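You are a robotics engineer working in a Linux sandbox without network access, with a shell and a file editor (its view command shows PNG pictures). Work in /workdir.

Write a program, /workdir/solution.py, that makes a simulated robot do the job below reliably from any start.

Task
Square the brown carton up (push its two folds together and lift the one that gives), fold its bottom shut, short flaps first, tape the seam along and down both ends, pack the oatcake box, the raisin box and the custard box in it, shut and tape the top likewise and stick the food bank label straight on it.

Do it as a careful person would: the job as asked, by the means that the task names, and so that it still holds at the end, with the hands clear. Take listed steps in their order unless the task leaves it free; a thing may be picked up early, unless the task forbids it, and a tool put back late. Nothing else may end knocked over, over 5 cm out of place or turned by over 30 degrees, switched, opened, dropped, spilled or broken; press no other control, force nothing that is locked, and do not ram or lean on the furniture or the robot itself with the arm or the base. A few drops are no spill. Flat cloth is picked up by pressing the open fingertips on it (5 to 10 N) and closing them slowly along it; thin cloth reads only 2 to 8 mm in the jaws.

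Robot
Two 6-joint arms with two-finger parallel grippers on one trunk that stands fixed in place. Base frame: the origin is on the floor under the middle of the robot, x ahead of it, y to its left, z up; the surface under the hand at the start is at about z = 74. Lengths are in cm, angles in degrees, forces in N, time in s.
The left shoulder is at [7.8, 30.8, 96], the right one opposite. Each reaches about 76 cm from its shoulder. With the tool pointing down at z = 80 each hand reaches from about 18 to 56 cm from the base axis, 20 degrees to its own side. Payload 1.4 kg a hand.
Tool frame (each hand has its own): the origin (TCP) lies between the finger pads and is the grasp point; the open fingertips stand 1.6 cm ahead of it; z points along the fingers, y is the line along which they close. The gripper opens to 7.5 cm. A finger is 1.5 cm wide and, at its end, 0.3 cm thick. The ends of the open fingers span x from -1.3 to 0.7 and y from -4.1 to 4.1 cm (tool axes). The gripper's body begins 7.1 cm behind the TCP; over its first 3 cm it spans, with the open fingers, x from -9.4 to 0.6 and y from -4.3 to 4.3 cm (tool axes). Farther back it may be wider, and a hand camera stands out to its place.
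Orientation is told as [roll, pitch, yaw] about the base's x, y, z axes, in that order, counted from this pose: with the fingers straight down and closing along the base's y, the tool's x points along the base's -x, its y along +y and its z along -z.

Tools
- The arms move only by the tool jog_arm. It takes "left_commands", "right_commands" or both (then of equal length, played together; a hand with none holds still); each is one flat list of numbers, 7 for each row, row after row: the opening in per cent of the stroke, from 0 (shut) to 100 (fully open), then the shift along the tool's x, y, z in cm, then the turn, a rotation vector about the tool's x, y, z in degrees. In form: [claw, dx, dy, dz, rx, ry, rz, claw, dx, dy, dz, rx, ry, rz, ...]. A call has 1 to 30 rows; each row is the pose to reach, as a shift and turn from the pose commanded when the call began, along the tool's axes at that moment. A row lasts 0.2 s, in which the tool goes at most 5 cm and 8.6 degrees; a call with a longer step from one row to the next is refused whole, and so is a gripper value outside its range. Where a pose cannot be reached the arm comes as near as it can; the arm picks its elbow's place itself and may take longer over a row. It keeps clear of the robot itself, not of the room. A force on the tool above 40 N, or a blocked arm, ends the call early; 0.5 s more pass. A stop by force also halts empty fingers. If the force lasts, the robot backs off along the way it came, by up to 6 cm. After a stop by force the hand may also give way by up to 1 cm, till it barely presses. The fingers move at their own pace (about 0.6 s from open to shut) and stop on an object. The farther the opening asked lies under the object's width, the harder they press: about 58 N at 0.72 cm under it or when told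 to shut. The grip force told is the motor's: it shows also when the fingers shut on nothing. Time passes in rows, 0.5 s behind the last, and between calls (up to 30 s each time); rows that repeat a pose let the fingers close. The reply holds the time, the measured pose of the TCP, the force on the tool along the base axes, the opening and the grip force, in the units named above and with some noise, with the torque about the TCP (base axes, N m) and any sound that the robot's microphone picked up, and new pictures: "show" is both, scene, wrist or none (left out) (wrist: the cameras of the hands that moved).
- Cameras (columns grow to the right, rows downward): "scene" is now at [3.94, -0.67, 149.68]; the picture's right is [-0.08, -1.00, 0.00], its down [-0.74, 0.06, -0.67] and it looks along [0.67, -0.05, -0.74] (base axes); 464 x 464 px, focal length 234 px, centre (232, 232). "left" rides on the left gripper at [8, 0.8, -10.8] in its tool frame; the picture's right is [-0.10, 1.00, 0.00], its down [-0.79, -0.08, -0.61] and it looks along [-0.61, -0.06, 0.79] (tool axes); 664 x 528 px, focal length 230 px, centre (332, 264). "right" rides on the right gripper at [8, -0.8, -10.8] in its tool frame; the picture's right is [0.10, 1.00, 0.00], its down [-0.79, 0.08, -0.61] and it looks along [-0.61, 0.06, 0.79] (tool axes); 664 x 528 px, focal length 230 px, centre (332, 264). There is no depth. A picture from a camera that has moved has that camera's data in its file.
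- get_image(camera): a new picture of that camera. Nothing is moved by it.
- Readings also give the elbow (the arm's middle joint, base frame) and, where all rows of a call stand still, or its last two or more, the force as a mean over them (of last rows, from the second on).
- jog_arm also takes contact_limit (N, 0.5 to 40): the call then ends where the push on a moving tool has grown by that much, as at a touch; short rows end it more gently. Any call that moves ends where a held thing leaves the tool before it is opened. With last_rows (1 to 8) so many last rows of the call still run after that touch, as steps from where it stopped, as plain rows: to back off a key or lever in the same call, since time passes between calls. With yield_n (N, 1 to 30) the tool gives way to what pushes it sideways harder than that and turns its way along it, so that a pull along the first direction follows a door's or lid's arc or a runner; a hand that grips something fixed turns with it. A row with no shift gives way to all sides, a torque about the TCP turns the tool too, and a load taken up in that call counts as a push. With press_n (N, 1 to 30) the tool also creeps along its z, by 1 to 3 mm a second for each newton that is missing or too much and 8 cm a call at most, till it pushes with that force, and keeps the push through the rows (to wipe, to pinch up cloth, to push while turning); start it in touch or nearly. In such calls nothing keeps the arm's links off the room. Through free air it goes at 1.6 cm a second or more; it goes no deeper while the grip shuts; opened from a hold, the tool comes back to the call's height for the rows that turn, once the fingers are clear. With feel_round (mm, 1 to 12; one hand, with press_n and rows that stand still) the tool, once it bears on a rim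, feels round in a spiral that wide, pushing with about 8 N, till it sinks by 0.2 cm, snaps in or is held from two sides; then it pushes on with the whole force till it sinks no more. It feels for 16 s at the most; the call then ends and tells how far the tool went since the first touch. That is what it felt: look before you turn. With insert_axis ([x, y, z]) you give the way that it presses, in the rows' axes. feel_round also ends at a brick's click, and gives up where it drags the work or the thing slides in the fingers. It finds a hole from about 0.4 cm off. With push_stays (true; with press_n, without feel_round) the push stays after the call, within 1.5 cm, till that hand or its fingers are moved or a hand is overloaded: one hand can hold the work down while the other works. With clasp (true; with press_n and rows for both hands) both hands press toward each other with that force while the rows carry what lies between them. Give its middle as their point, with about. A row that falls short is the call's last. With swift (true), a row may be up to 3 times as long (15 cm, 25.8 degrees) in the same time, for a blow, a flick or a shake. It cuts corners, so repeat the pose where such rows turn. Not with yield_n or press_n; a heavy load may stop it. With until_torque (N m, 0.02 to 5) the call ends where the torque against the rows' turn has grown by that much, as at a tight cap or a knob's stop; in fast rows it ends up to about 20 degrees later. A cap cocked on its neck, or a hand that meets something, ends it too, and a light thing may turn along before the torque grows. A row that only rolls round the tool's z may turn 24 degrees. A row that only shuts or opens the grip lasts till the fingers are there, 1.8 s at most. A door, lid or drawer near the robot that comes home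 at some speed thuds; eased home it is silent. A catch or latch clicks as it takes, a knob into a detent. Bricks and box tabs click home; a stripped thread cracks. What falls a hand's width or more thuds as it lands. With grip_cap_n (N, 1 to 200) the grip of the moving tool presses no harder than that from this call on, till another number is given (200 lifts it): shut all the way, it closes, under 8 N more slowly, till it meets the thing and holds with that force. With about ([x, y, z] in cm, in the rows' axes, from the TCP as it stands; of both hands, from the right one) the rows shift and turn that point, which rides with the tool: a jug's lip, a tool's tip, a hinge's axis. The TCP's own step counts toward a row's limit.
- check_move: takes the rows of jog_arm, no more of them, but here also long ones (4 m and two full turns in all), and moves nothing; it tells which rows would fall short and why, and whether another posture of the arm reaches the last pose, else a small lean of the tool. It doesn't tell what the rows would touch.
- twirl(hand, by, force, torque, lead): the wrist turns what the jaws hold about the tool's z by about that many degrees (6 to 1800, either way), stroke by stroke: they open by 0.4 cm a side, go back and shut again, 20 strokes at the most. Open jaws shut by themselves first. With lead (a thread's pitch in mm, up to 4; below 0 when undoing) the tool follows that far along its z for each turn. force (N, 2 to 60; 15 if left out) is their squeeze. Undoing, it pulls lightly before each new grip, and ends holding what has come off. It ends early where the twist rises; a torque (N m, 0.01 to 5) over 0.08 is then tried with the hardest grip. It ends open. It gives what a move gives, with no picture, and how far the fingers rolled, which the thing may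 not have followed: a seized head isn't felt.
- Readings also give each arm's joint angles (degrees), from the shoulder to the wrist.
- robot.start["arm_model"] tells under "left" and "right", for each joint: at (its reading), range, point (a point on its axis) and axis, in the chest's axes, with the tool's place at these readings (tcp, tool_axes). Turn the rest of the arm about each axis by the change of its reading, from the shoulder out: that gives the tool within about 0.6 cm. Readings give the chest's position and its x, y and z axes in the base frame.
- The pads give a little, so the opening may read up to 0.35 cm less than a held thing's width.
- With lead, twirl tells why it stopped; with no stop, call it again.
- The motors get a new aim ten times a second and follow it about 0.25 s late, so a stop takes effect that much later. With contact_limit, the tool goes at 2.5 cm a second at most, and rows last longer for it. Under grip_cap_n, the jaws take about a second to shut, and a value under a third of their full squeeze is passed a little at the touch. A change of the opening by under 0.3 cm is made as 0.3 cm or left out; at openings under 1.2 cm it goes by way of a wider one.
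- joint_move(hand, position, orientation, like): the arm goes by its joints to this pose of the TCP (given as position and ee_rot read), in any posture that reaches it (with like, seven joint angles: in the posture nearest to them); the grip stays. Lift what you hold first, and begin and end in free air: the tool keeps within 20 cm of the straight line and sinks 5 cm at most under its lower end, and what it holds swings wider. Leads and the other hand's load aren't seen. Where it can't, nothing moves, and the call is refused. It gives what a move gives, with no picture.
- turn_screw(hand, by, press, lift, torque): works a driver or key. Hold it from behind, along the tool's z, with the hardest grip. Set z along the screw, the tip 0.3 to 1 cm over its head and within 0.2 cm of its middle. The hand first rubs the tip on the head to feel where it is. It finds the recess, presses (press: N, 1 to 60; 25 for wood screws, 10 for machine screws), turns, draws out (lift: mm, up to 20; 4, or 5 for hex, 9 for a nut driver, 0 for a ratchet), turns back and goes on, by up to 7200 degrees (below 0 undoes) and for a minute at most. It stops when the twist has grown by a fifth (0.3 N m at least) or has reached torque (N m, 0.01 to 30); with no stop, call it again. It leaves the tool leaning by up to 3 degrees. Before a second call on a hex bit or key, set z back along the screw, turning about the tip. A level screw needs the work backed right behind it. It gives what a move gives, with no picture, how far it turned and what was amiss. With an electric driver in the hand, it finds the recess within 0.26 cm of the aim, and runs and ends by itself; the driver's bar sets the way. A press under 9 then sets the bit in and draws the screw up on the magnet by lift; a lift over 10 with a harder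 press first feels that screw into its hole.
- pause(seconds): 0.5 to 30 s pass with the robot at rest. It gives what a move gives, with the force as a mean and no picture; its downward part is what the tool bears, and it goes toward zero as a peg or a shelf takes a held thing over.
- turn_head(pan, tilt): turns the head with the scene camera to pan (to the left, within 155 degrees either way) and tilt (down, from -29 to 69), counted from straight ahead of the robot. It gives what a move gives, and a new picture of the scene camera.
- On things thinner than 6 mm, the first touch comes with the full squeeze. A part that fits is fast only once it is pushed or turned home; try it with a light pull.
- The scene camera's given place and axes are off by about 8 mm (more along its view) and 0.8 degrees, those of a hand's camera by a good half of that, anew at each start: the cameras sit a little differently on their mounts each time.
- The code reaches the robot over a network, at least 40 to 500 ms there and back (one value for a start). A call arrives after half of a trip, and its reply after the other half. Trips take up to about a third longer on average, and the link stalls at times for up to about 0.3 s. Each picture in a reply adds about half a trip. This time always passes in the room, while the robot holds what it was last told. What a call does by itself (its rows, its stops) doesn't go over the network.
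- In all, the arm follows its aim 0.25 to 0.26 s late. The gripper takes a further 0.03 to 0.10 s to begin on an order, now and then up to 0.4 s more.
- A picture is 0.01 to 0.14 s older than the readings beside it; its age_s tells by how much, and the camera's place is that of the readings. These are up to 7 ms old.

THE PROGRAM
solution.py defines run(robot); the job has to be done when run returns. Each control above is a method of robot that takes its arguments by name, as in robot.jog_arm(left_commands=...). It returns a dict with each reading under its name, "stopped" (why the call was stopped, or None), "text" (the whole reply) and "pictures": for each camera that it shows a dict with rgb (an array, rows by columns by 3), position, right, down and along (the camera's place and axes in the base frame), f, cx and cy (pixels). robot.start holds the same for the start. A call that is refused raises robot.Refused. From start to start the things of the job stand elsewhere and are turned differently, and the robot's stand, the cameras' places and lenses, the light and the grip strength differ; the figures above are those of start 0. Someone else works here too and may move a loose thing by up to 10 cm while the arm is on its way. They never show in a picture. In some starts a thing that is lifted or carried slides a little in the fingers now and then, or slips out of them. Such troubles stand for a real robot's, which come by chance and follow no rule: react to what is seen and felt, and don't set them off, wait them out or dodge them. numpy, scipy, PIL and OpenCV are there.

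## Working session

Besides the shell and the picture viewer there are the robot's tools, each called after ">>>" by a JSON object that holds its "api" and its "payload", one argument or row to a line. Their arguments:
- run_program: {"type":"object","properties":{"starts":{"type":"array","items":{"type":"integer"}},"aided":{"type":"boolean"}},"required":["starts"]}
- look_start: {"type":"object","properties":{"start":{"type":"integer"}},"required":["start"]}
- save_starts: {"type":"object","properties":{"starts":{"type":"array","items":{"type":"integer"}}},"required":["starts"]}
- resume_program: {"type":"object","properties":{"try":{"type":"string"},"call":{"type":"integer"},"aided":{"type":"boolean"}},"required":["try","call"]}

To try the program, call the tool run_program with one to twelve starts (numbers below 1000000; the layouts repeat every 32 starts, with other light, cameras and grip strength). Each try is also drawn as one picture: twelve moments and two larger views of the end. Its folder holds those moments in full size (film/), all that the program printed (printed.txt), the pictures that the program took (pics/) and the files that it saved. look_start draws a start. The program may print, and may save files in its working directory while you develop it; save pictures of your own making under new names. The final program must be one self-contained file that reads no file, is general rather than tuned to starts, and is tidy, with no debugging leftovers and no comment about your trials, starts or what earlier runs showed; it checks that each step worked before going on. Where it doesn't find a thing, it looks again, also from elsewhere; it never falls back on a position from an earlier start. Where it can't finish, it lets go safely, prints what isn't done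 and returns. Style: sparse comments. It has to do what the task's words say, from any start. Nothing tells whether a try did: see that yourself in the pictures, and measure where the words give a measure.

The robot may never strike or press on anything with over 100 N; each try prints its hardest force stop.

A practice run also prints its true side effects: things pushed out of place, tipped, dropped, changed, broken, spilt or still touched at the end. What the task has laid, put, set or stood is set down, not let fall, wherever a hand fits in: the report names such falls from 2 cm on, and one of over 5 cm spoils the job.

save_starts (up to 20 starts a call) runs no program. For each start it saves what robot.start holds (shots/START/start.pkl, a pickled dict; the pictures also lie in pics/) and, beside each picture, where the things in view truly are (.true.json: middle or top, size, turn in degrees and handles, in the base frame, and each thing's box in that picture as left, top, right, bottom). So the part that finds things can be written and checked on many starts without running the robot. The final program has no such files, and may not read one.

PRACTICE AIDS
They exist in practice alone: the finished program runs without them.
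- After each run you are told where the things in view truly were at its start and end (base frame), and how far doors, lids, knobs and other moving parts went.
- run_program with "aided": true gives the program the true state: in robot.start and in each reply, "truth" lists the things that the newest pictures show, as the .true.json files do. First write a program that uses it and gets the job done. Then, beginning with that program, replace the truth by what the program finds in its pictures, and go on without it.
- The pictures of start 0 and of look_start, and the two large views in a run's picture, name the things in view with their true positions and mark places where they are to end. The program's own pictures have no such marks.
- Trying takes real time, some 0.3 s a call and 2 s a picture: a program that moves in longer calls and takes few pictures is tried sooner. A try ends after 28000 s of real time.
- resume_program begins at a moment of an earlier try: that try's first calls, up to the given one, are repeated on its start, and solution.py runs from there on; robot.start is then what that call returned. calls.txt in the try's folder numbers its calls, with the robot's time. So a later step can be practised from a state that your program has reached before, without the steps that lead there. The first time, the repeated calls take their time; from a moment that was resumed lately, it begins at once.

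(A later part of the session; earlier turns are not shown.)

```bash
cd /workdir && sed -n 1,520p src/job.py
```

```text
# ---------------------------------------------------------------- looking and recovering

class Worker(Body):
    def __init__(self, robot):
        super().__init__(robot)
        self.table = Block((65, -10, TABLE - 10), 0, (90, 150, 10))
        self.things, self.packed, self.missed, self.put_down = {}, [], [], None
        self.form, self.hinge, self.limp, self.fallen = FLAT_FORM, None, True, False
        self.label = self.gun_home = self.feeder_home = self.holder = None
        pictures = robot.start['pictures']
        self.white = {hand: table_shade(View(pictures[hand]))[1] for hand in HANDS}
        self.mount = {hand: find_hand_mount(pictures[hand], self.white[hand], self.arm[hand]) for hand in HANDS}

    def blocks(self, *without):
        return [self.table] + [b for name, b in self.things.items() if name not in without]

    def slack(self, hand, aims, *without):
        """The least room, in cm, that these aims leave to the joints' limits and to things not meant to be touched."""
        least = np.inf
        for aim in aims:
            q, margin = aim.joints(hand)
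            if margin < 0:
                return margin - 10
            s = balls(hand, q, (aim.grip or 0) * 0.075)
            asked = balls(hand, q + give(hand, q, aim.p, aim.f)) if aim.f.any() else s
            least = min(least, margin / 3, off_plate(s), off_plate(asked), *(b.gap(s) for b in self.blocks(*without)[1:]))
        return least

    def go(self, left=None, right=None, **options):
        if not self.move(left, right, **options):
            raise Trouble('an arm was stopped')

    def one(self, hand, aims, **options):
        self.go(**{hand: aims}, **options)

    def both(self, aims, **options):
        self.go(*map(aims, HANDS), **options)

    def leave(self, hand):
        way, self.arm[hand].way_out = self.arm[hand].way_out, []
        self.one(hand, way, step=1.5)

    def wait(self, seconds):
        self.take(self.robot.pause(seconds=seconds))

    def look(self):
        view = View(self.robot.get_image(camera='scene')['pictures']['scene'], self.mount['scene'])
        arms = np.vstack([self.shape(h, ik(h, arm.p, arm.R)[0]) for h, arm in self.arm.items()])
        self.sight = Sight(view, table_shade(view)[0], arms)
        return self.sight

    def peer(self, hand):
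        """A look through a hand's camera, with the dark fingers left out."""
        sight = Sight(View(self.robot.get_image(camera=hand)['pictures'][hand], self.mount[hand]), self.white[hand])
        arm = self.arm[hand]
        wedge = sight.area([arm.point(A(0.7, s * (arm.width / 2 + y), z)) for s in (1, -1) for y, z in ((1, 2.4), (6, -6), (6, -13))])
        sight.seen = 1 - cv2.dilate(cv2.medianBlur(fingers(sight.shade), 15), KERNEL) * wedge
        return sight

    def seek(self, name, finder):
        """Finds a thing in the newest picture, or else from other places."""
        found = finder(self.sight)
        for pan, tilt in ((25, 62), (-25, 62)):
            if found is None:
                self.take(self.robot.turn_head(pan=pan, tilt=tilt))
                found = finder(self.look())
                self.take(self.robot.turn_head(**HEAD))
        for hand in HANDS:
            if found is None:
                self.travel(**{hand: LOOKOUT[hand]})
                found = finder(self.peer(hand))
                self.rest()
        if found is None:
            raise Trouble(f'the {name} is not to be seen as it should be')
        return found

    def survey(self):
        self.rest()
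        self.look()
        for name in BOXES:
            if name not in self.packed:
                self.things[name] = self.seek(name, lambda sight: sight.box(name, self.top))
        self.find_gun()
        self.find_label(self.label is None)
        note(self, 'survey')

    def find_gun(self):
        def finder(sight):
            gun = None if self.fallen else sight.gun(self.top)
            return gun or self.gun_home and sight.tumbled_gun(Block((self.edge + 23, -35, TABLE), 0, (46, 80, 5)), self.things['carton'])

        self.things['gun'] = self.seek('tape gun', finder)
        self.fallen = isinstance(self.things['gun'], Tumbled)

    def find_label(self, needed):
        def finder(sight):
            return sight.label(Block((self.edge + 36, self.side - 50, TABLE), 0, (36, 100, 5)))

        self.label = self.seek('label', finder) if needed else finder(self.sight) or self.label
        self.things['feeder'] = Block(self.label.at(1.4), self.label.yaw, (14.2, 12, 7.6))

    def likeliest(self, sight, forms, guesses=()):
        fits = [(sight.card(self.top, self.things.get('gun'), form, guess), form) for form, guess in zip_longest(forms, guesses)]
        return max((f for f in fits if f[0] and f[0].fit > (0.8 if f[1] is LYING_FORM else 0.88)), key=lambda f: f[0].fit, default=None)

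    def find_carton(self, *forms):
        """Surveys the table and finds the carton in the form it last had, or in the likeliest of those given."""
        self.survey()
        self.things['carton'], self.form = self.seek('carton', lambda sight: self.likeliest(sight, forms or [self.form]))
        note(self, 'carton')
        return self.things['carton']

    def expect(self, place, form=None):
        self.form = form or self.form
        self.things['carton'] = Block(place.foot, place.yaw, self.form.size)

    def unmoved(self, name, old, new, within):
        note(self, 'unmoved', name, new and (new.foot - old.foot)[:2], new and round(wrap(new.yaw - old.yaw, 180), 1), getattr(new, 'fit', ''))
        if new is None or norm(new.foot - old.foot) > within or abs(wrap(new.yaw - old.yaw, 180)) > 5 * within:
            raise Trouble(f'the {name} has moved')
        return new

    def confirm_carton(self):
        carton = self.things['carton']
        self.unmoved('carton', carton, self.look().card(self.top, self.things.get('gun'), self.form, carton), 1.6)

    def back_off(self):
        """Sets down what a hand still holds and takes both hands clear."""
        for hand, arm in self.arm.items():
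            if arm.width < 1 and arm.load:
                arm.held = arm.load = self.put_down = None
                self.fallen |= hand == 'right'
            way, arm.way_out, arm.loose = arm.way_out, [], arm.loose and self.holder is not None
            if not way and norm(arm.p - REST[hand].p) > 4:
                grip = arm.grip if arm.held is not None or arm.grip < 5 and arm.width < 0.15 else min(100, arm.width / 0.075 + 30)
                here = Aim(arm.p, arm.R, TCP, grip=grip)
                backward = -arm.R[:, 2] * (arm.held is None)
                options = [here.but(by) for by in (backward * 5 + Z * 3, backward * 2 + Z * 5, Z * 5, Z * 2)]
                way = [here, next((aim for aim in options if self.slack(hand, [aim], *self.things) > 0), here)]
            if way:
                self.move(**{hand: way}, step=1.2)
                self.align(arm)
        for _ in range(3):
            try:
                return self.put_down and self.put_down()
            except Trouble as trouble:
                print(f'setting down: {trouble}')

    def attempt(self, step, *args, tries=6):
        for left in reversed(range(tries)):
            try:
                return step(*args)
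            except Trouble as trouble:
                print(f'{step.__name__}: {trouble}')
                self.back_off()
                if not left:
                    raise


# ---------------------------------------------------------------- the job

class Job(Worker):
    def begin(self):
        self.rest()
        self.mount['scene'] = find_mount(self.take(self.robot.turn_head(**HEAD))['pictures']['scene'])
        self.edge, self.side = self.look().table()
        self.top = Block((self.edge + 26, self.side - 63, TABLE), 0, (52, 126, 5))
        self.find_carton()

    def make_room(self):
        """Eases the label feeder back a little where it leaves the carton too little room."""
        for _ in range(3):
            self.find_carton()
            label, self.feeder_home = self.label, self.feeder_home or self.label
            by = min(56 - self.things['feeder'].corners()[:, 0].min(), 4 - norm(label.foot - self.feeder_home.foot))
            if by < 0.7:
                return
            way = (-3, 4), (-2.5, -5.7), (1, -5.7), (3.2, -5.7)
            ways = [(hand, [label_aim(label, hand, *at, 0, tilt) for at in way]) for hand in HANDS for tilt in (56, 52)]
            hand, way = max(ways, key=lambda way: min(self.slack(*way, 'feeder'), 2))
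            arm, along = self.arm[hand], label.W @ X
            self.travel(**{hand: way[0]})
            self.one(hand, way[1:3], step=2)
            self.steady(hand)
            arm.way_out = way[2::-1]
            self.one(hand, way[3], step=0.6)
            start, push, moved = arm.point(), 7, 0
            while push < 26 and moved < by - 0.4:
                self.one(hand, way[3].but(along * moved, p=start, f=along * push - Z * 2), step=0.5)
                gained = (arm.point() - start) @ along - moved
                push, moved = push + np.clip(3 - 3.5 * gained, -3, 2.5), moved + gained
                note(self, 'feeder', 'food bank label', moved, push)
            self.leave(hand)

    @property
    def spot(self):
        """Where the carton is worked on."""
        limit = self.things['feeder'].corners()[:, 0].min() - 15
        return Block((max(min(39, limit), self.edge + 9), -1, TABLE), 0, self.form.size)

    # ------------------------------------------------------------ boxes

    @property
    def verge(self):
        """How far to the left the boxes have to lie to be out of the way."""
        return min(25.5, self.side - 21)

    def grasps(self, name, options):
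        box, rated = self.things[name], []
        for grasp in options:
            aims = [box_aim(box, grasp, up, 100) for up in (0, 5)]
            if min(aim.joints('left')[1] for aim in aims) > 3:
                room = min(self.slack('left', aims[:1], name), 0.5)
                rated.append((np.abs(grasp) @ (3, 0.5, 2, 0) - room * 25 + self.missed.count((name, grasp)) * 15, room, grasp))
        return [grasp for _, room, grasp in sorted(rated) if room > -0.8]

    def lift_box(self, name, grasp):
        box = self.things[name]
        self.travel(box_aim(box, grasp, 5, 100))
        self.go(box_aim(box, grasp, 3.2))
        box = blend(box, self.unmoved(name, box, self.peer('left').box(name, Block(box.foot, 0, (24, 24, 4))), 2.4), 0.9)
        self.go(box_aim(box, grasp, 2.8))
        self.steady('left')
        self.missed.append((name, grasp))
        self.go(box_aim(box, grasp), step=1)
        if self.left.p[2] > self.left.aim.point(TCP)[2] + 1.4 + abs(grasp[2]) / 40:
            raise Trouble(f'a finger came down on the {name}')
        self.go(box_aim(box, grasp, grip=0), hold=5, grip_cap_n=12)
        note(self, 'box', name, self.left.width)
        if abs(self.left.width - box.size[1]) > 0.7:
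            raise Trouble(f'missed the {name}')
        del self.things[name], self.missed[-1]
        aim = self.left.aim
        along = aim.R.T @ box.W
        self.left.held = np.array([[*(aim.at + along @ A(x, 0, 2)), 3] for x in np.linspace(-1, 1, 3) * (box.size[0] / 2 - 2)])
        self.left.load, self.put_down = (1.2, aim.at), lambda: self.set_box(name, box, grasp)
        self.go(box_aim(box, grasp, 5.5), step=2)

    def release(self, by):
        self.left.held = self.left.load = self.put_down = None
        self.go(self.left.aim.but(grip=min(100, (self.left.width + by) / 0.075)), hold=3)

    def set_box(self, name, place, grasp):
        self.travel(box_aim(place, grasp, 5.5))
        self.go([box_aim(place, grasp, 1.5), box_aim(place, grasp, -0.2)], step=1.2)
        self.release(1.7)
        self.things[name] = place
        self.go(box_aim(place, grasp, 5))

    def parking(self, name, grasp, handy):
        """A free place at the left for a box held so; if handy, one where an upright hand can take it again."""
        box, level = self.things[name], (grasp[0], grasp[1], 0, grasp[3])
        others = self.blocks(name)[1:] + [Block((50, self.verge - 42, TABLE), 0, (70, 80, 5))]
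        places = [Block((x, y, TABLE), yaw, box.size) for x in np.arange(max(self.edge + 4.5, 27), 64, 1.5)
                  for y in np.arange(self.side - 4.5, self.verge + 2.5, -1) for yaw in (0, 90, 180, -90)]
        for place in sorted(places, key=lambda b: b.foot[0] - b.foot[1] + abs(wrap(b.yaw - box.yaw)) / 40):
            rim = place.rim()
            if rim[:, 0].min() < self.edge + 1.5 or rim[:, 1].max() > self.side - 1.5 or min(b.gap(rim) for b in others) < 2.7:
                continue
            slack = [self.slack('left', [box_aim(place, g, up, 97) for up in (0, 5.5)], name)
                     for g in (level, *pack_grasps(name))]
            if slack[0] > 0.5 and (not handy or max(slack[1:]) > 1):
                return place, level
        return None

    def park(self, name):
        options = [(shift, pitch, side, turn) for turn in (0, 180) for shift in (0, 2, -2)
                   for pitch in range(-50, 51, 10) for side in (0, 8, -8, 16, -16, 24, -24)]
        for handy, grasp in product((True, False), self.grasps(name, options)[:6]):
            found = self.parking(name, grasp, handy)
            if found:
                self.lift_box(name, grasp)
                self.set_box(name, *found)
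                return True
        return False

    def clear_table(self):
        zone = Block((50, self.verge - 40, TABLE), 0, (70, 80, 5))
        for _ in range(6):
            self.find_carton()
            names = [name for name in BOXES if name in self.things and zone.gap(self.things[name].rim()) < 0]
            if not names:
                return
            if not any(self.park(name) for name in sorted(names, key=lambda name: -self.things[name].foot[1])):
                break
        raise Trouble('no way to move the boxes aside')

    # ------------------------------------------------------------ squaring up

    def opening_slack(self, flat):
        swept = Block(flat.at(0, 6), flat.yaw, (25.2, 49.4, 15))
        room = min(spacing(b, swept) for name, b in self.things.items() if name != 'carton')
        room = min(room, flat.at(-14, 6)[0] - self.edge, flat.corners()[:, 0].min() - self.edge + 2)
        if room < 0:
            return room - 3
        tube = Block(flat.at(0, 7.6), flat.yaw, TUBE)
        feel, hold = pin_aims(flat)
        right = [raise_aim(flat, 0.2, a, out) for a, out in ((0, 2.5), (45, 0), (90, 0), (140, 0))]
        right += [upend_aim(tube, 0, *more, grip=100) for more in ((45, -2.5), (27, 2.5, 0))]
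        left = min(self.slack('left', [feel.but(Z * 5, f=Z * 0), feel, hold], 'carton'), (flat.foot[1] + 19) / 2)
        return min(room, left, self.slack('right', right, 'carton'))

    def flat_place(self, flat):
        places = [Block((x, y, TABLE), yaw, FLAT) for x in np.arange(35, 54, 1.0) for y in range(-20, -3, 2) for yaw in range(-20, 21, 5)]
        places.sort(key=lambda b: norm(b.foot - flat.foot) + abs(b.yaw - flat.yaw) / 6 + abs(b.yaw) / 4 + abs(b.foot[1] + 12) / 3 + 9 * (b.foot[1] < -15))
        best = -np.inf, None
        for place in places:
            best = max(best, (self.opening_slack(place), place), key=lambda b: b[0])
            if best[0] > 1.2:
                break
        return best

    def drag(self, flat, place):
        self.travel(*(drag_aim(flat, h, 6) for h in HANDS))
        self.confirm_carton()
        self.both(lambda h: drag_aim(flat, h, 0.2), step=1.5)
        z = {h: self.arm[h].point()[2] - TABLE for h in HANDS}
        way = [blend(flat, place, t) for t in np.linspace(0, 1, 5)]
        pull = {h: unit(drag_aim(place, h, 0).p - drag_aim(flat, h, 0).p + 1e-3) * 3 - Z * 6 for h in HANDS}
        self.both(lambda h: [drag_aim(flat, h, z[h], -Z * 6)] + [drag_aim(b, h, z[h], pull[h]) for b in way], step=1.2)
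        self.both(lambda h: [drag_aim(place, h, z[h], -Z * 3), drag_aim(place, h, z[h]), drag_aim(place, h, 6)])
        self.expect(place)

    def lay_out(self):
        """Slides the flat carton to where both hands can open it."""
        for _ in range(3):
            flat = self.things['carton']
            slack, place = self.flat_place(flat)
            note(self, 'lay', place.foot, place.yaw, slack, self.opening_slack(flat))
            if self.opening_slack(flat) > min(slack - 0.5, 0.7) and abs(flat.yaw) < 22:
                return
            self.drag(flat, place)
            self.find_carton()

    def pin(self, flat):
        """Gets the left fingertip onto the lower layer; returns the table's height as the right one reads it."""
        def aim(x, z, press=0):
            return feel.but(flat.W @ A(x + 1.6, 0, z), f=-Z * press)

        (feel, hold), over = pin_aims(flat), raise_aim(flat, 0, 0, 2.5)
        self.travel(aim(-1.6, 5), over.but(Z * 8))
        self.confirm_carton()
        self.go(aim(-1.6, -0.8), over.but(-Z * 0.6), step=1.2)
        z, floor = (self.arm[h].point()[2] - TABLE for h in HANDS)
        self.go(aim(-1.6, z, 11))
        bare, x, up = self.left.point()[2], 1.0, 0.45
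        for _ in range(5):
            self.left.way_out = [aim(x, z + 0.7), aim(x - 2.5, z + 2), aim(x - 2.5, 7)]
            self.go([aim(x - 2.6, z + up + 0.4), aim(x - 1.8, z + up), aim(x, z + up)], step=0.5)
            height = self.left.point()[2] - TABLE - z
            self.go(aim(x, z + 0.35, 11))
            thickness = self.left.point()[2] - bare
            note(self, 'pin', height, thickness)
            if 0.12 < thickness < 0.55:
                hold = hold.but(p=self.left.aim.p)
                self.go(hold, turn=3)
                self.left.way_out = [hold.but(flat.W @ A(*by), f=Z * 0) for by in ((0, 0, 0.4), (-2, 0, 1.7), (-3, 0, 7))]
                note(self, 'pinned', hold.f)
                return floor
            self.go([aim(x, z + 2), aim(x - 2.6, z + 2)], step=1)
            x, up = (x + 0.8, up - height + 0.7) if thickness < 0.55 else (x, up - max(height - 0.85, 0.2))
        raise Trouble('found no hold on the lower layer')

    def see_fold(self, flat):
        """The carton's outline when flat, and how far its wall stands up, with the hands on it."""
        guesses = flat, Block(flat.at(0, 7.6), flat.yaw, TUBE)
        carton, self.form = self.likeliest(self.look(), (FLAT_FORM, TUBE_FORM), guesses) or (None, self.form)
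        if carton is None:
            raise Trouble('lost sight of the carton')
        self.things['carton'] = carton
        note(self, 'carton')
        return unfolded(carton, self.form)

    def square_up(self):
        flat, angle = unfolded(self.find_carton(FLAT_FORM, TUBE_FORM), self.form)
        if angle > 85:
            return
        if self.form is FLAT_FORM:
            self.lay_out()
            flat = self.things['carton']
        floor = self.pin(flat)
        flat, angle = self.see_fold(flat)
        self.go(right=[raise_aim(flat, floor + 0.25, max(angle - 20, 0), out) for out in (2, -2.4)], step=0.6)
        touch = (self.right.aim.p - self.right.point()) @ flat.W @ Y - 2 if angle < 5 else 0
        note(self, 'under', touch)
        self.go(right=[raise_aim(flat, floor, max(a, angle - 20), touch * (1 - a / 90), 6 if a < 5 else 4.5)
                       for a in (0, 3, 10, 20, 30, 45, 60)], step=1.2)
        note(self, 'raised')
        if self.see_fold(flat)[1] < 40:
            raise Trouble('the fold did not come up')
        bend = 139
        for _ in range(3):
            self.go(right=[raise_aim(flat, floor, a, 0, 4) for a in np.linspace(75, bend, 6)], step=1.2)
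            note(self, 'bent', bend)
            self.wait(8)
            self.go(right=[raise_aim(flat, floor, a, 1) for a in (bend - 10, 112, 100)] + [raise_aim(flat, floor, 88, 5)], step=1.5)
            angle = self.see_fold(flat)[1]
            if not 55 < angle < 88:
                break
            bend = min(bend + (91 - angle) * 1.5, 152)
        self.go(right=self.right.aim.but((0, -3, 3)))
        self.leave('left')
        if unfolded(self.find_carton(FLAT_FORM, TUBE_FORM), self.form)[1] < 84:
            raise Trouble('the carton is not square')

    def tip_up(self, lying, spot):
        """Takes the lying carton by its upper near flap, draws it upright and carries it to the spot."""
        near = Block(lying.at(spot.foot[0] - lying.at(lying.size[0] / 2 + WIDE)[0]), lying.yaw, lying.size)
        goal = Block(spot.at(-lying.size[0] / 2 - WIDE - 1, np.clip(near.foot[1] - spot.foot[1], 0, 5) * self.limp), spot.yaw, lying.size)
        way = [upend_aim(lying, 0, 50, -3, grip=100).but((0, -3, 2)), upend_aim(lying, 0, 45, -2.5, 0, 100), upend_aim(lying, 0, up=0, grip=100)]
        self.travel(right=way[0])
        self.confirm_carton()
        self.right.way_out, self.right.loose = way[::-1], True
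        self.go(right=way[1:], step=2)
        self.go(right=[upend_aim(lying, 0, up=0, grip=45), upend_aim(lying, 10, grip=32), upend_aim(lying, 20, grip=20)], step=1.5)
        self.go(right=upend_aim(lying, 20), hold=4, grip_cap_n=20)
        note(self, 'pinched', self.right.width)
        if not 0.1 < self.right.width < 1:
            raise Trouble('missed the flap')
        self.right.way_out, self.right.loose = [upend_aim(near, 70, 55, -4, grip=100)], False
        self.go(right=[upend_aim(blend(lying, near, min((a - 20) / 40, 1)), a, up=a / 55) for a in range(27, 91, 9)], step=2, turn=3)
        note(self, 'stood')
        self.right.way_out = []
        start, end = (upend_aim(place, 90, up=2.6) for place in (near, goal))
        self.go(right=[start, end.but(Y * np.clip(end.p[1] - start.p[1], -2, 2)), end], step=1.2, turn=3)
        note(self, 'carried')
        self.go(right=[upend_aim(goal, 90, up=0.3), upend_aim(goal, 90, up=0.3, grip=50)], step=1, hold=2)
        self.go(right=[upend_aim(goal, 90, 60, -5, grip=70), upend_aim(goal, 90, 50, -6, grip=70).but((-2, -3, 0))], step=1.5)

    def stand_up(self, hinge, form):
        upright = LIMP_FORM if self.limp else standing(hinge, 0, 0, 0)
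        for _ in range(5):
            carton = self.find_carton(form, upright) if self.hinge == hinge else self.find_carton(form)
            right = upright if self.hinge == hinge and self.sight.open_above(carton) else form
            if self.form is not right:
                carton = self.find_carton(right)
            if right is upright:
                return
            propped = carton.fit < 0.94 and spacing(carton, self.things['feeder']) < 1
            if propped or abs(carton.yaw) > 20 or self.slack('right', [upend_aim(carton, 0, up=0, grip=100)], 'carton') < -0.5:
                self.swing(A(max(43, self.edge + carton.size[0] / 2 + 1.4), -4, TABLE), -carton.yaw, True)
            else:
                self.hinge = hinge
                self.tip_up(carton, self.spot)
                self.expect(self.spot, upright)
        raise Trouble('the carton did not stand up')

    # ------------------------------------------------------------ moving the carton

    def clasp(self, aim, force):
        """Brings both fingertips onto opposite walls; returns how far out of their aims they bear."""
        self.travel(*(aim(h, 3.5, 0).but(Z * 2.5) for h in HANDS))
        self.confirm_carton()
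        self.both(lambda h: aim(h, 1.5, 0), step=2)
        self.steady(*HANDS)
        self.both(lambda h: [aim(h, 0, 0), aim(h, -0.3, min(force, 4))], step=0.7)
        out = np.mean([(self.arm[h].point() - aim(h, 0, 0).p) @ (aim(h, 1, 0).p - aim(h, 0, 0).p) for h in HANDS])
        note(self, 'clasp', round(out, 2))
        if abs(out) > 1.2:
            raise Trouble('the fingers did not meet the walls')
        return out

    def swing(self, goal, turn, lying=False):
        """Holds two opposite walls between shut fingertips, slides the carton and turns it as far as the arms allow."""
        def aim(h, out, f, t=0, up=0):
            centre = carton.foot + (goal - carton.foot) * t + Z * ((LYING[2] if lying else self.hinge) - 2.8 + up)
            return clasp_aim(centre, way + by * t, reach, h, 40 if lying or carton.size[2] < self.hinge + 6 else 48, out, f, lead * (t > 0))

        carton = self.things['carton']
        pairs = [(90 + wrap(carton.yaw + offset, 180), reach) for offset, reach in ((0, LONG), (90, WIDE))[:2 - lying]]
        strokes = [(np.clip(way + turn, 45, 135) - way, way, reach) for way, reach in pairs if abs(way - 90) < 53 or lying]
        by, way, reach = min(strokes, key=lambda s: abs(turn - s[0]))
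        lead, force = np.clip(by / 5, -1, 1) * (0.3 + 0.55 * len(self.packed)), 2.5 if self.limp else 5 + 0.7 * len(self.packed)
        out = self.clasp(aim, force)
        self.both(lambda h: [aim(h, out, force, t) for t in np.linspace(0, 1, 9)], step=1, hold=1)
        note(self, 'swung')
        self.both(lambda h: [aim(h, out, 0, 1), aim(h, 2, 0, 1), aim(h, 2.5, 0, 1, 3)], step=1)
        self.expect(Block(goal, carton.yaw + by, carton.size))

    def shove(self, by):
        """Pushes the carton away, or draws it nearer, by the two ends of a long wall."""
        carton, way = self.things['carton'], np.sign(by)
        goal = Block(carton.foot + X * by, 0, carton.size)
        self.travel(*(shove_aim(carton, h, way, 3).but((0, 2 * SIDE[h], 2)) for h in HANDS))
        self.confirm_carton()
        self.both(lambda h: shove_aim(carton, h, way, 1.5), step=2)
        self.steady(*HANDS)
        push = X * way * 0.5 * len(self.packed)
        self.both(lambda h: [shove_aim(place, h, way).but(f=push) for place in (carton, goal)], step=0.7, hold=1)
        self.both(lambda h: [shove_aim(goal, h, way, 1.5), shove_aim(goal, h, way, 2).but((0, 4 * SIDE[h], 3))], step=1.5)
        self.expect(goal)

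    def position(self, place=None, taped_end=False):
        """Brings the standing carton square onto its place; if asked, with its taped end to the left."""
        for _ in range(9):
            carton, goal = self.find_carton(), (place or self.spot).foot
            turn, off = -carton.yaw, carton.foot - goal
            if taped_end and self.sight.taped(carton, self.hinge + 0.3, -1) > self.sight.taped(carton, self.hinge + 0.3, 1) + 0.3:
                turn = (turn + 200) % 360 - 20 if abs(turn) < 20 else wrap(turn + 180)
            cramped = off[0] > 3 and min(self.slack(h, [shove_aim(carton, h, -1, 3)], 'carton') for h in HANDS) < 0
            if abs(turn) > 8 or abs(off[1]) > 3 or cramped:
                self.swing(goal, turn)
            elif not max(-1.6, self.edge + 8 - goal[0]) < off[0] < np.clip(42 - goal[0], 1.6, 3):
                self.shove(-off[0])
            else:
                return carton
        raise Trouble('the carton does not come into place')

    def topple(self):
        """Lets the shut carton down on its far side, pivoting between two fingertips."""
        def aim(h, out, f, angle=0):
            return topple_aim(carton, edge, h, angle, out, f)

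        carton = self.find_carton(standing(UPTURNED))
        if self.sight.taped(carton, UPTURNED + 0.3, 1) < 0.3:
            return
        carton, edge = self.position(), self.spot.at(-6)
        out = self.clasp(aim, 7.5)
```

```bash
cd /workdir && sed -n 520,990p src/job.py
```

```text
        out = self.clasp(aim, 7.5)
        self.both(lambda h: [aim(h, out, 7.5, a) for a in range(0, 91, 10)], step=1, hold=2)
        note(self, 'toppled')
        self.both(lambda h: [aim(h, out, 0, 90), aim(h, 2, 0, 90), aim(h, 3.5, 0, 90).but(Z * 3)], step=1)
        self.expect(Block(edge + X * LYING[0] / 2, 0, LYING), LYING_FORM)
        carton = self.find_carton(LYING_FORM)
        if self.sight.taped(carton, LYING[2], 1) > 0.3:
            raise Trouble('the carton did not tip over')

    # ------------------------------------------------------------ flaps

    def touch_flaps(self, aims, confirm=True):
        """Brings fingertips onto flaps; aims gives their poses by how far off the card they are."""
        self.travel(**aims(3))
        if confirm:
            self.confirm_carton()
        self.go(**aims(1.5))
        self.steady(*aims(0))
        self.go(**aims(0), step=1)

    def crease(self, carton, long, hands, angles, brace=None):
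        """Folds flaps, matching the fingers' push to how far they lag; a hand that braces the carton feels it slide."""
        others = {h: arm.aim.but(p=arm.point()) for h, arm in self.arm.items() if h not in hands and arm.aim.f.any()}
        push, resist, slide, down, across = 5.5 if long else 4, 0, 0, dict.fromkeys(hands, 0), carton.W @ X
        near = long and 'left' in hands
        for angle in angles:
            for _ in range(5 if angle < 70 else 3):
                aims = {h: flap_aim(carton, self.hinge, h, long, angle, 0, push, down[h]) for h in hands}
                sideways = sum(aim.f for aim in aims.values()) * (0.6, 0.6, 0) + across * resist
                self.go(**{h: aim.but(across * np.clip(slide, -1, 1)) for h, aim in aims.items()},
                        **{h: aim.but(f=aim.f - sideways) for h, aim in others.items()}, step=1)
                slide = (self.arm[brace].point() - others[brace].p) @ across if brace else 0
                off = {h: self.arm[h].point(aim.at) - aim.p - across * slide for h, aim in aims.items()}
                lag = np.mean([flap_axes(carton, h, long, angle)[0] @ off[h] for h in hands])
                note(self, 'crease' if long else 'crs', angle, round(lag, 2), round(push, 1), round(resist, 1), A(*down.values()), 'brown carton')
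                for h in hands:
                    down[h] = np.clip(down[h] + 1.5 * (off[h][2] - lag * sin(angle)), -(4.5 if near else 2) * max(cos(angle), 0), 3)
                if not long and angle < 80:
                    lag = max(flap_axes(carton, h, long, angle - 15)[0] @ off[h] for h in hands) - 0.2
                push = np.clip(push + 1.8 * lag, 5.5 if near and angle < 70 else 2, 12 if long else 7)
                resist = np.clip(resist + 2 * slide, -5, 5)
                if lag < 0.45:
                    break
            if not -5 < lag < 2 or min(flap_axes(carton, h, long, angle)[1] @ off[h] for h in hands) < -3:
                raise Trouble('a flap does not follow the finger')

    def leave_flaps(self, carton, long, angles):
        self.go(**{h: [flap_aim(carton, self.hinge, h, long, a, 1.5) for a in np.linspace(angle - 12, 45, 5)] for h, angle in angles.items()}, step=1.5)

    def fold_short(self):
        """Bends the short flaps well past level, so that they stay down; boxes inside stop the right one."""
        def within_reach(hand):
            return self.slack(hand, [flap_aim(carton, self.hinge, hand, False, *at) for at in ((0, 3), (90, 0), (159, 0))], 'carton') > 0.5

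        carton, before, open_form = self.find_carton(), self.form, standing(self.hinge, 0, 0, 0)
        if not (self.limp and abs(carton.yaw) < 18 and all(map(within_reach, HANDS))):
            carton = self.position()
        deep = ['left'] if self.packed else HANDS
        self.touch_flaps(lambda out: {h: flap_aim(carton, self.hinge, h, False, 0, out) for h in HANDS})
        self.crease(carton, False, HANDS, (14, 24, 34, 46, 60, 75, 92))
        self.crease(carton, False, deep, (110, 130, 147, 159))
        self.wait(4)
        self.leave_flaps(carton, False, {h: 159 if h in deep else 92 for h in HANDS})
        self.both(lambda h: flap_aim(carton, self.hinge, h, False, 40, 4), step=2)
        note(self, 'short')
        carton = self.find_carton(standing(self.hinge, 90, 0, 0), open_form)
        if self.form is open_form:
            self.expect(carton, before)
            raise Trouble('a short flap still stands')
        self.limp = False

    def long_flaps(self):
        """Finds the carton, and by how much each hand's flap is folded: the near one is the left hand's."""
        forms = {standing(self.hinge, 90, near, far): far for near, far in product((0, 25, 53), repeat=2)}
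        carton = self.find_carton(*forms)
        note(self, 'flaps', self.sight.near_flap(carton, self.hinge), forms[self.form])
        return {'left': self.sight.near_flap(carton, self.hinge), 'right': forms[self.form]}

    def fold_far(self, carton, start):
        """The right hand folds the empty carton's far flap while the left one braces the near wall."""
        def flap(*more):
            return flap_aim(carton, self.hinge, 'right', True, *more)

        def wall(*more):
            return flap_aim(carton, self.hinge, 'left', True, 0, *more).but(carton.W @ A(0, -5, -7.3))

        self.touch_flaps(lambda out: {'left': wall(out), 'right': flap(start, out)})
        self.go(wall(0, 1))
        self.crease(carton, True, ['right'], [a for a in LONG_STEPS if a > start], 'left')
        self.go(wall(0), flap(90, 0, 9))
        self.wait(4)
        self.leave_flaps(carton, True, {'right': 90})
        self.go(wall(3), self.right.aim.but((-1, -6, 3)), step=2)

    def fold_near(self, carton, start):
        """The left hand folds the near flap while the right one holds the carton down by the far one."""
        def press(z, f=0):
            return Aim(carton.at(2.8 + min(z, 3) ** 2 / 9, -4, self.hinge + z), carton.W @ lean(90, 32), f=-Z * f, grip=0)

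        self.touch_flaps(lambda out: {'left': flap_aim(carton, self.hinge, 'left', True, start, out + 0.7), 'right': press(4 + out)})
        self.go(right=[press(2, 3), press(0.4, 8), press(0.4, 15)], step=1)
        self.crease(carton, True, ['left'], [a for a in LONG_STEPS if a > start], 'right')
        self.go(flap_aim(carton, self.hinge, 'left', True, 90, 0, 9), press(0.4, 9))
        self.wait(4)
        self.leave_flaps(carton, True, {'left': 90})
        self.go(self.left.aim.but((0, 3, 3)), [press(0.4), press(7), press(7).but(-Y * 5)], step=1.5)

    def fold_packed(self, carton, start):
        """The right hand keeps its short flap down under the near flap; the left then steadies the carton on that one."""
        def flap(hand):
            return lambda out: {hand: flap_aim(carton, self.hinge, hand, True, start[hand], out)}

        def short(*more):
            return flap_aim(carton, self.hinge, 'right', False, *more).but(carton.W @ X * 2.6, R=carton.W @ lean(90, 32), at=TIP, grip=0)

        aside = Block(carton.at(0, 5), carton.yaw, carton.size)
        self.touch_flaps(lambda out: {**flap('left')(out), 'right': short(45, out)})
        self.go(right=[short(70, 0, 2), short(95, 0, 11)], step=1)
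        note(self, 'anchor')
        if self.right.point()[2] < self.right.aim.p[2] - 1.3:
            self.go(right=short(125, 0, 0, 11), step=1)
        self.crease(carton, True, ['left'], [a for a in LONG_STEPS[:8] if a > start['left']])
        self.go(right=[short(85), short(50, 3), short(30, 5)], step=1.5)
        self.crease(carton, True, ['left'], LONG_STEPS[8:])
        self.leave_flaps(carton, True, {'left': 90})
        self.go([flap_aim(aside, self.hinge, 'left', True, *more) for more in ((45, 1.5), (56,), (74, 0, 3), (90, 0, 11))], step=1.2)
        self.touch_flaps(flap('right'), False)
        self.crease(carton, True, ['right'], [a for a in LONG_STEPS if a > start['right']])
        self.go(flap_aim(aside, self.hinge, 'left', True, 90, 0, 9), flap_aim(carton, self.hinge, 'right', True, 90, 0, 9))
        self.wait(4)
        self.leave_flaps(carton, True, {'right': 90})
        self.leave_flaps(aside, True, {'left': 90})
        self.go(self.left.aim.but((0, 3, 4)), self.right.aim.but((-1, -6, 3)))

    def fold_long(self):
        for _ in range(4):
            folded = self.long_flaps()
            if min(folded.values()) > 30:
                return
            carton, start = self.position(), {h: np.clip(angle - 12, 0, 40) for h, angle in folded.items()}
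            if self.packed:
                self.fold_packed(carton, start)
            elif folded['right'] < 30:
                self.fold_far(carton, start['right'])
            else:
                self.fold_near(carton, start['left'])
            note(self, 'short')
        raise Trouble('a long flap still stands')

    def hold(self, carton):
        """Presses both long flaps shut under the left hand's open jaws."""
        above = carton.size[2] - self.hinge
        self.travel(hold_aim(carton, self.hinge, above + 3))
        self.confirm_carton()
        self.steady('left')
        self.go([hold_aim(carton, self.hinge, min(z, above), f) for z, f in ((4, 0), (2, 3), (0.4, 8), (0.4, 15))], step=1)
        note(self, 'held')
        if abs(self.left.point()[2] - self.left.aim.p[2]) > 1.3:
            raise Trouble('the flaps do not lie flat')
        self.things['carton'] = Block(carton.foot, carton.yaw, (*carton.size[:2], self.hinge + 0.3))

    # ------------------------------------------------------------ tape

    def confirm_gun(self, gun):
        return self.unmoved('tape gun', gun, self.peer('right').gun(Block(gun.at(6), 0, (36, 36, 6))), 2.5)

    def swivel_gun(self, to):
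        """Slides and turns the gun on the table toward a place, as far as the wrist allows."""
        def within_reach(t, turn):
            return all(swivel_aim(blend(gun, to, k, 360), turn).joints('right')[1] > 2 for k in np.linspace(0, t, 9))

        gun = self.things['gun']
        share, turn = next((way for way in product((1, 0.75, 0.5, 0.25), (0, 180)) if within_reach(*way)), (0, 0))
        if not share:
            raise Trouble('the tape gun is out of reach')
        way = [blend(gun, to, t, 360) for t in np.linspace(0, share, 5)]
        self.travel(right=swivel_aim(gun, turn, 8, 100))
        self.confirm_gun(gun)
        self.go(right=swivel_aim(gun, turn), step=2)
        self.go(right=swivel_aim(gun, turn, 0, 0), hold=3, grip_cap_n=200)
        if not 1.5 < self.right.width < 3.6:
            raise Trouble('missed the tape gun')
        self.go(right=[swivel_aim(place, turn, 0.5) for place in way] + [swivel_aim(way[-1], turn)], step=1, turn=3)
        self.go(right=swivel_aim(way[-1], turn, 0, 100), hold=2)
        self.go(right=swivel_aim(way[-1], turn, 8))
        self.things['gun'] = way[-1]
        self.survey()

    def gun_slack(self, gun):
        return self.slack('right', [gun_aim(gun, up) for up in (0, 8)], 'gun')

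    def gun_station(self, gun):
        """The nearest place for the gun where the hand can take it the way it tapes with."""
        places = [Gun(gun.foot + (x, y, 0), yaw) for x, y, yaw in product(range(-10, 7, 2), range(-10, 11, 2), range(20, 61, 5))]
        others = self.blocks('gun')[1:] + [Block(self.spot.foot, 0, (40, 54, 10))]
        for place in sorted(places, key=lambda g: norm(g.at(9.5) - gun.at(9.5)) + abs(g.yaw - gun.yaw) / 6):
            if place.at(-9)[0] > self.edge and self.gun_slack(place) > 3.5 and min(b.gap(place.rim()) for b in others) > 2:
                return place
        raise Trouble('no place to take the tape gun from')

    def grip_gun(self, gun, width):
        self.go(right=self.right.aim.but(grip=0), hold=4, grip_cap_n=200)
        note(self, 'gun', self.right.width)
        if abs(self.right.width - width) > 1.1:
            raise Trouble('missed the tape gun')
        aim, rim = self.right.aim, gun.rim()
        del self.things['gun']
        self.right.held = np.column_stack([(rim[:, :3] - aim.p) @ aim.R, rim[:, 3]])
        self.right.load = 4.5, (gun.at(10.3, 0, 2.1) - aim.p) @ aim.R

    def lay_gun(self, place, aim, *away):
        self.travel(right=aim.but(Z * 8), step=3, turn=6)
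        note(self, 'gundown', 'red tape gun', self.right.p, self.right.width)
        self.go(right=[aim.but(Z * 3), aim.but(Z * 0.5)], step=1.2)
        self.right.held = self.right.load = self.put_down = None
        self.move(right=aim.but(Z * 0.2), step=1)
        self.move(right=aim.but(Z * 0.2, grip=away[0].grip), hold=3)
        self.things['gun'] = place
        self.go(right=away, step=1.5)

    def fetch_gun(self, gun):
        """Brings a fallen gun a step on: from its wrong side onto its edge, from there onto its right side, and then back."""
        def carried(aim, place):
            turn = place.axes @ gun.axes.T
            down = Aim(place.hub + turn @ (aim.p - gun.hub), turn @ aim.R, TCP, grip=0)
            return [down] + [down.but(Z * up - down.R[:, 2] * 4.5, grip=100) for up in (0, 8)]

        def rating(aim, place):
            room = min(place.rim()[:, 0].min() - self.edge - 5, *(b.gap(place.rim()) - 3 for b in self.blocks('gun')[1:]))
            room = min(room, self.slack('right', carried(aim, place), 'gun'), 0.5 if place.lie[0] == 180 else 3)
            return room + reach[aim] - norm(place.hub - self.gun_home.at(6)) / 20

        roll = gun.lie[0]
        goals = {0: [(40, (0, 0))], 90: [(65, (24, gun.lie[1]))], 180: [(-115, (267, 51)), (55, (180, 0))]}[roll]
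        reach = {aim: min(self.slack('right', [aim], 'gun'), 1) for aim in (fallen_aim(gun, turn) for turn in (0, 180))}
        places = [Tumbled((x, y, TABLE), yaw + by, lie) for (yaw, lie), x, y, by in product(goals, range(38, 60, 3), range(-52, -33, 4), (0, -15, 15))]
        aim, place = max(product(reach, places), key=lambda way: rating(*way))
        note(self, 'fetch', gun.lie, gun.foot, gun.yaw, gun.fit, 'red tape gun', place.foot, place.yaw, rating(aim, place))
        above = eased('right', aim.but(Z * 7))
        self.travel(right=above)
        self.go(right=eased('right', aim.but(Z * 4.5)))
        self.steady('right')
        self.go(right=aim, step=1)
        self.grip_gun(gun, 5.4 if roll == 90 else 2.5)
        self.put_down = lambda: self.lay_gun(place, *carried(aim, place))
        self.go(right=above.but(grip=0), step=2)
        self.put_down()
        self.fallen = roll > 0
        self.survey()

    def ready_gun(self):
        self.survey()
        self.gun_home = self.gun_home or self.things['gun']
        for _ in range(8):
            gun = self.things['gun']
            if self.fallen:
                self.fetch_gun(gun)
            elif self.gun_slack(gun) < 1:
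                self.swivel_gun(self.gun_station(gun))
            else:
                return
        raise Trouble('the tape gun does not come to lie within reach')

    def stow_gun(self):
        """Leaves the gun as it was found."""
        for _ in range(3):
            self.survey()
            gun, home = self.things['gun'], self.gun_home
            if norm(gun.at(9.5) - home.at(9.5)) < 3 and abs(wrap(gun.yaw - home.yaw)) < 15:
                return
            self.swivel_gun(home)
        raise Trouble('the tape gun is not back in its place')

    def take_gun(self):
        gun = self.things['gun']
        self.travel(right=gun_aim(gun, 8))
        self.go(right=gun_aim(gun, 3.5))
        seen = self.confirm_gun(gun)
        self.go(right=gun_aim(seen, 3))
        self.steady('right')
        self.go(right=gun_aim(seen), step=1.2)
        place = seen if self.gun_slack(gun) > 2 else self.gun_station(gun)
        self.grip_gun(seen, 2.5)
        self.put_down = lambda: self.lay_gun(place, gun_aim(place, 0, 0), gun_aim(place, 8))
        self.go(right=gun_aim(seen, 8, 0), step=2)
        note(self, 'gunup', 'red tape gun', self.right.p)

    def run_tape(self, carton):
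        """Lays tape up the right end wall and along the seam to just past its middle."""
        def aim(y, *more):
            aside = np.interp(y, (1 - LONG, 2.5 - LONG, 3), A(0.1, 0.3, 0.46) * askew - (0.4, 0.45, 0.6))  # pressed on, the gun straightens
            return roller_aim(carton, self.hinge, roller, y, *more).but(carton.W @ X * aside)

        def roll(y, z, fy=0, fz=0, **options):
            self.go(hold_aim(carton, self.hinge, 0.4, 15, 0.6 * fy), aim(y, z, fy, fz), step=0.7, **options)
            at = carton.W.T @ (self.right.point(roller) - carton.at(z=self.hinge))
            note(self, 'roll', round(y, 1), round(z, 1), fy, fz, at)
            return at[1:]

        roller, askew, low, off = GUN_GRIP.T @ (ROLLER - HANDLE), 0, max(-6.5, 5 - self.hinge), -LONG - 5
        beside = aim(off - 4, 6 - self.hinge).but(X * max(self.edge + 15 - carton.foot[0], 0))
        self.travel(right=beside.but(R=rotv(Y * 15) @ beside.R), step=3, turn=6)
        self.go(right=aim(off, 4.2), step=2.5)
        self.steady('right')
        seen = self.peer('left').roller(carton, self.hinge, off)
        note(self, 'roller', seen is not None and seen - self.right.point(roller))
        if seen is None:
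            raise Trouble('the tape gun sits askew in the hand')
        roller, askew = self.right.R.T @ (seen - self.right.p), (seen - self.right.point(roller)) @ carton.W @ X
        self.go(right=aim(off + 0.7, low), step=2)
        self.steady('right')
        self.right.way_out = [aim(off, 0), aim(off - 1, 5)]
        for y in np.arange(off + 3, off + 9, 0.8):
            wall = roll(y, low, hold=1)[0]
            if y - wall > 1.3:
                break
        else:
            raise Trouble('the roller did not meet the wall')
        pressed = min(roll(wall, low, 6.5)[0], wall + 1)
        roll(pressed, low, 6.5)
        roll(pressed, -1, 6.5)
        for z in np.arange(-0.2, 4.5, 0.6):
            y, top = roll(wall, z, 2.5)
            if y > wall + 1.8:
                break
        else:
            raise Trouble('the roller did not get over the edge')
        top = min(top, 1.6)
        roll(wall + 2.8, top + 0.5)
        self.steady('right', within=0.3)
        roll(wall + 2.8, top - 0.3, 0, -2)
        for y in (2.6, 2.4):
            top = roll(wall + y, top - 0.3, 0, -7.5)[1] + 0.2
        if top < -0.7:
            raise Trouble('the roller slipped off the edge')
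        self.right.way_out = []
        roll(wall + 14.4, top, 0.9, -7.5)
        self.go(right=[aim(wall + 14.4, top), aim(wall + 13, top + 4), aim(wall + 4, top + 6)], step=1.2)

    def tape_end(self, second):
        self.ready_gun()
        carton = self.position(taped_end=second)
        self.hold(carton)
        self.take_gun()
        self.run_tape(carton)
        self.put_down()
        self.go([hold_aim(carton, self.hinge, 0.4), hold_aim(carton, self.hinge, 5)], step=1.2)
        self.travel(REST['left'], inspect_aim(carton, self.hinge))
        down, before = self.peer('right').tape_down(carton, self.hinge), self.form
        carton = self.find_carton(standing(self.hinge), before)
        along = min(self.sight.taped(carton, self.hinge + 0.3, side) for side in (-1, 1)[:1 + second])
        note(self, 'taped', along, down)
        if along < 0.9 or down < 3:
            self.expect(carton, before)
            raise Trouble('the tape does not cover the seam and the end')
        self.expect(carton, standing(self.hinge))

    # ------------------------------------------------------------ packing

    def pack(self, name):
        self.position()
        options = pack_grasps(name)
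        if not self.grasps(name, options) and self.park(name):
            self.position()
        if not self.grasps(name, options):
            raise Trouble(f'no hold on the {name}')
        carton = self.things['carton']
        aims = pack_way(carton, BOXES[name], len(self.packed))
        self.lift_box(name, self.grasps(name, options)[0])
        self.travel(aims[0], step=3)
        self.steady('left')
        self.confirm_carton()
        for i, aim in enumerate(aims[1:]):
            self.left.way_out = aims[i::-1]
            self.go(aim, step=1.2)
            note(self, 'pack', name)
            short = self.left.p[2] - aim.p[2]
            if short > 3:
                raise Trouble(f'the {name} does not go in')
        if len(self.packed) == 1 and short > 1.2:  # a finger stands on the first box: edge that one aside
            self.go([aims[-1].but(carton.W @ A(x, 0, short + z)) for x, z in ((0, 0), (-1.8, 0), (-1.8, 0.8), (0, 0.8))] + aims[-1:], step=0.8)
            note(self, 'pack', name, 'aside')
        self.release(1)
        self.leave('left')
        note(self, 'pack', name)
        if not self.peer('left').patches(name, Block(carton.foot, carton.yaw, (15, 22, 8)), 8, 2):
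            raise Trouble(f'the {name} is not in the carton')
        self.packed.append(name)

    # ------------------------------------------------------------ label

    def take_label(self):
        """Pinches the end that overhangs the feeder and peels the label off; returns the hand and its tilt."""
        def rating(hand, tilt):
            way = [label_aim(label, hand, *at, 50, tilt) for at in ((-3, 2), (1.4, -0.7), (2.3, 0.7), (-2, 12))]
            return min(self.slack(hand, way, 'feeder'), 2.5) - tilt / 50

        self.find_label(True)
        label = self.label
        hand, tilt = max(product(HANDS, (48, 55, 62, 68)), key=lambda way: rating(*way) - (way[1] < 55))
        self.travel(**{hand: label_aim(label, hand, -3, 2, 50, tilt)})
        label = self.unmoved('label', label, self.peer(hand).label_again(label, self.arm[hand].R), 2.5)
        self.one(hand, label_aim(label, hand, -1.2, 0.9, 50, tilt))
        self.steady(hand)
        self.one(hand, label_aim(label, hand, 1.4, -0.7, 50, tilt), step=1)
        self.arm[hand].loose = True
        self.one(hand, label_aim(label, hand, 1.8, -0.1, 12, tilt), hold=2)
        self.one(hand, label_aim(label, hand, 2.3, 0.7, 0, tilt), hold=5, grip_cap_n=15)
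        note(self, 'pinch', hand, tilt, 'food bank label')
        self.one(hand, [label_aim(label, hand, 1.7, 4, 0, tilt), label_aim(label, hand, -2, 12, 0, tilt)], step=1.5)
        self.arm[hand].held = np.array([[0, 0, 4, 4], [0, 1.5 * SIDE[hand], 8.5, 4]])
        return hand, tilt

    def stick_label(self):
        limit = self.things['feeder'].corners()[:, 0].min() - 21
        carton = self.position(Block((max(min(39, limit), self.edge + 9, 33), -1, TABLE), 0, LABEL))
        hand, tilt = self.holder = self.holder or self.take_label()
        other, s = HANDS[hand == 'left'], SIDE[hand]
        hover, goal = (Block(carton.at(x, s * y, UPRIGHT + 0.2), carton.yaw, LABEL) for x, y in ((-2.5, 5), (2.6, 0)))
        self.travel(**{hand: stick_aim(hover, hand, tilt, -3, 11)})
        self.steady(hand)
        self.confirm_carton()
        end = Block(hover.at(0, -5.5 * s, 3), hover.yaw, LABEL)
        seen = self.sight.label_end(end, s)
        note(self, 'over', 'food bank label', carton.yaw, seen and seen.foot - end.foot, seen and seen.yaw)
        self.arm[hand].held = self.holder = None
        if seen is None:
            self.arm[hand].loose = False
            raise Trouble('the label is not in the hand')
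        place = goal
        self.one(hand, stick_aim(place, hand, tilt, -3, 10.5))
        self.steady(hand)
        self.one(hand, [stick_aim(place, hand, tilt, -9.7 * (1 - cos(a)), 0.7 + 9.7 * sin(a)) for a in (48, 36, 24, 12, 0)], step=0.8)
        note(self, 'laid', 'food bank label')
        self.travel(**{other: rub_aim(goal, other, 0, 4, 5)})
        self.one(other, [rub_aim(goal, other, 0, *more) for more in ((3.8, 0), (3.8, 0, 6), (3.8, 1), (0.3, 1.5), (0.3, 0), (0.3, 0, 9))], step=1)
        self.one(hand, stick_aim(place, hand, tilt, 0.3, 1.2, 20), hold=3)
        self.one(hand, [stick_aim(place, hand, tilt, 4.5, 1.2, 20), stick_aim(place, hand, tilt, 12, 6, 20)], step=0.8)
        self.arm[hand].loose = False
        self.one(other, [rub_aim(goal, other, 0, 0.3, up) for up in (0, 1.5, 6)], step=1.5)

    def smooth_label(self):
        """Presses the label down all over, and checks that it lies straight."""
        carton = self.position()
        label = self.sight.stuck_label(carton, Block(carton.at(z=UPRIGHT + 0.2), carton.yaw, LABEL))
        note(self, 'done', 'food bank label', carton.yaw, label and label.foot - carton.foot, label and label.yaw)
        if label is None or abs(wrap(label.yaw - carton.yaw, 180)) > 8:
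            raise Trouble('the label does not lie straight on the top')
        self.travel(rub_aim(label, 'left', 0, -3.8, 4))
        self.confirm_carton()
        for y, x in product((-3.8, 0, 3.8), (-2.2, 2.2)):
            self.go([rub_aim(label, 'left', x, y, *more) for more in ((1.5,), (0,), (0, 6), (0,), (1.5,))], step=1.5)
        self.go(self.left.aim.but(Z * 4))

    def plan(self):
        def shut(end):
            return [(f'fold the {end} short flaps', self.fold_short), (f'fold the {end} long flaps', self.fold_long),
                    (f'tape one end of the {end}', self.tape_end, False), (f'tape the other end of the {end}', self.tape_end, True)]

        return [('find the things', self.begin), ('clear the table', self.clear_table), ('make room', self.make_room),
                ('square the carton up', self.square_up), ('stand it on end', self.stand_up, UPTURNED, TUBE_FORM), *shut('bottom'),
                ('tip it over', self.topple), ('stand it upright', self.stand_up, UPRIGHT, LYING_FORM),
                *((f'pack the {name}', self.pack, name) for name in BOXES), *shut('top'),
                ('stick the label on', self.stick_label), ('press the label down', self.smooth_label), ('put the tape gun back', self.stow_gun)]
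```

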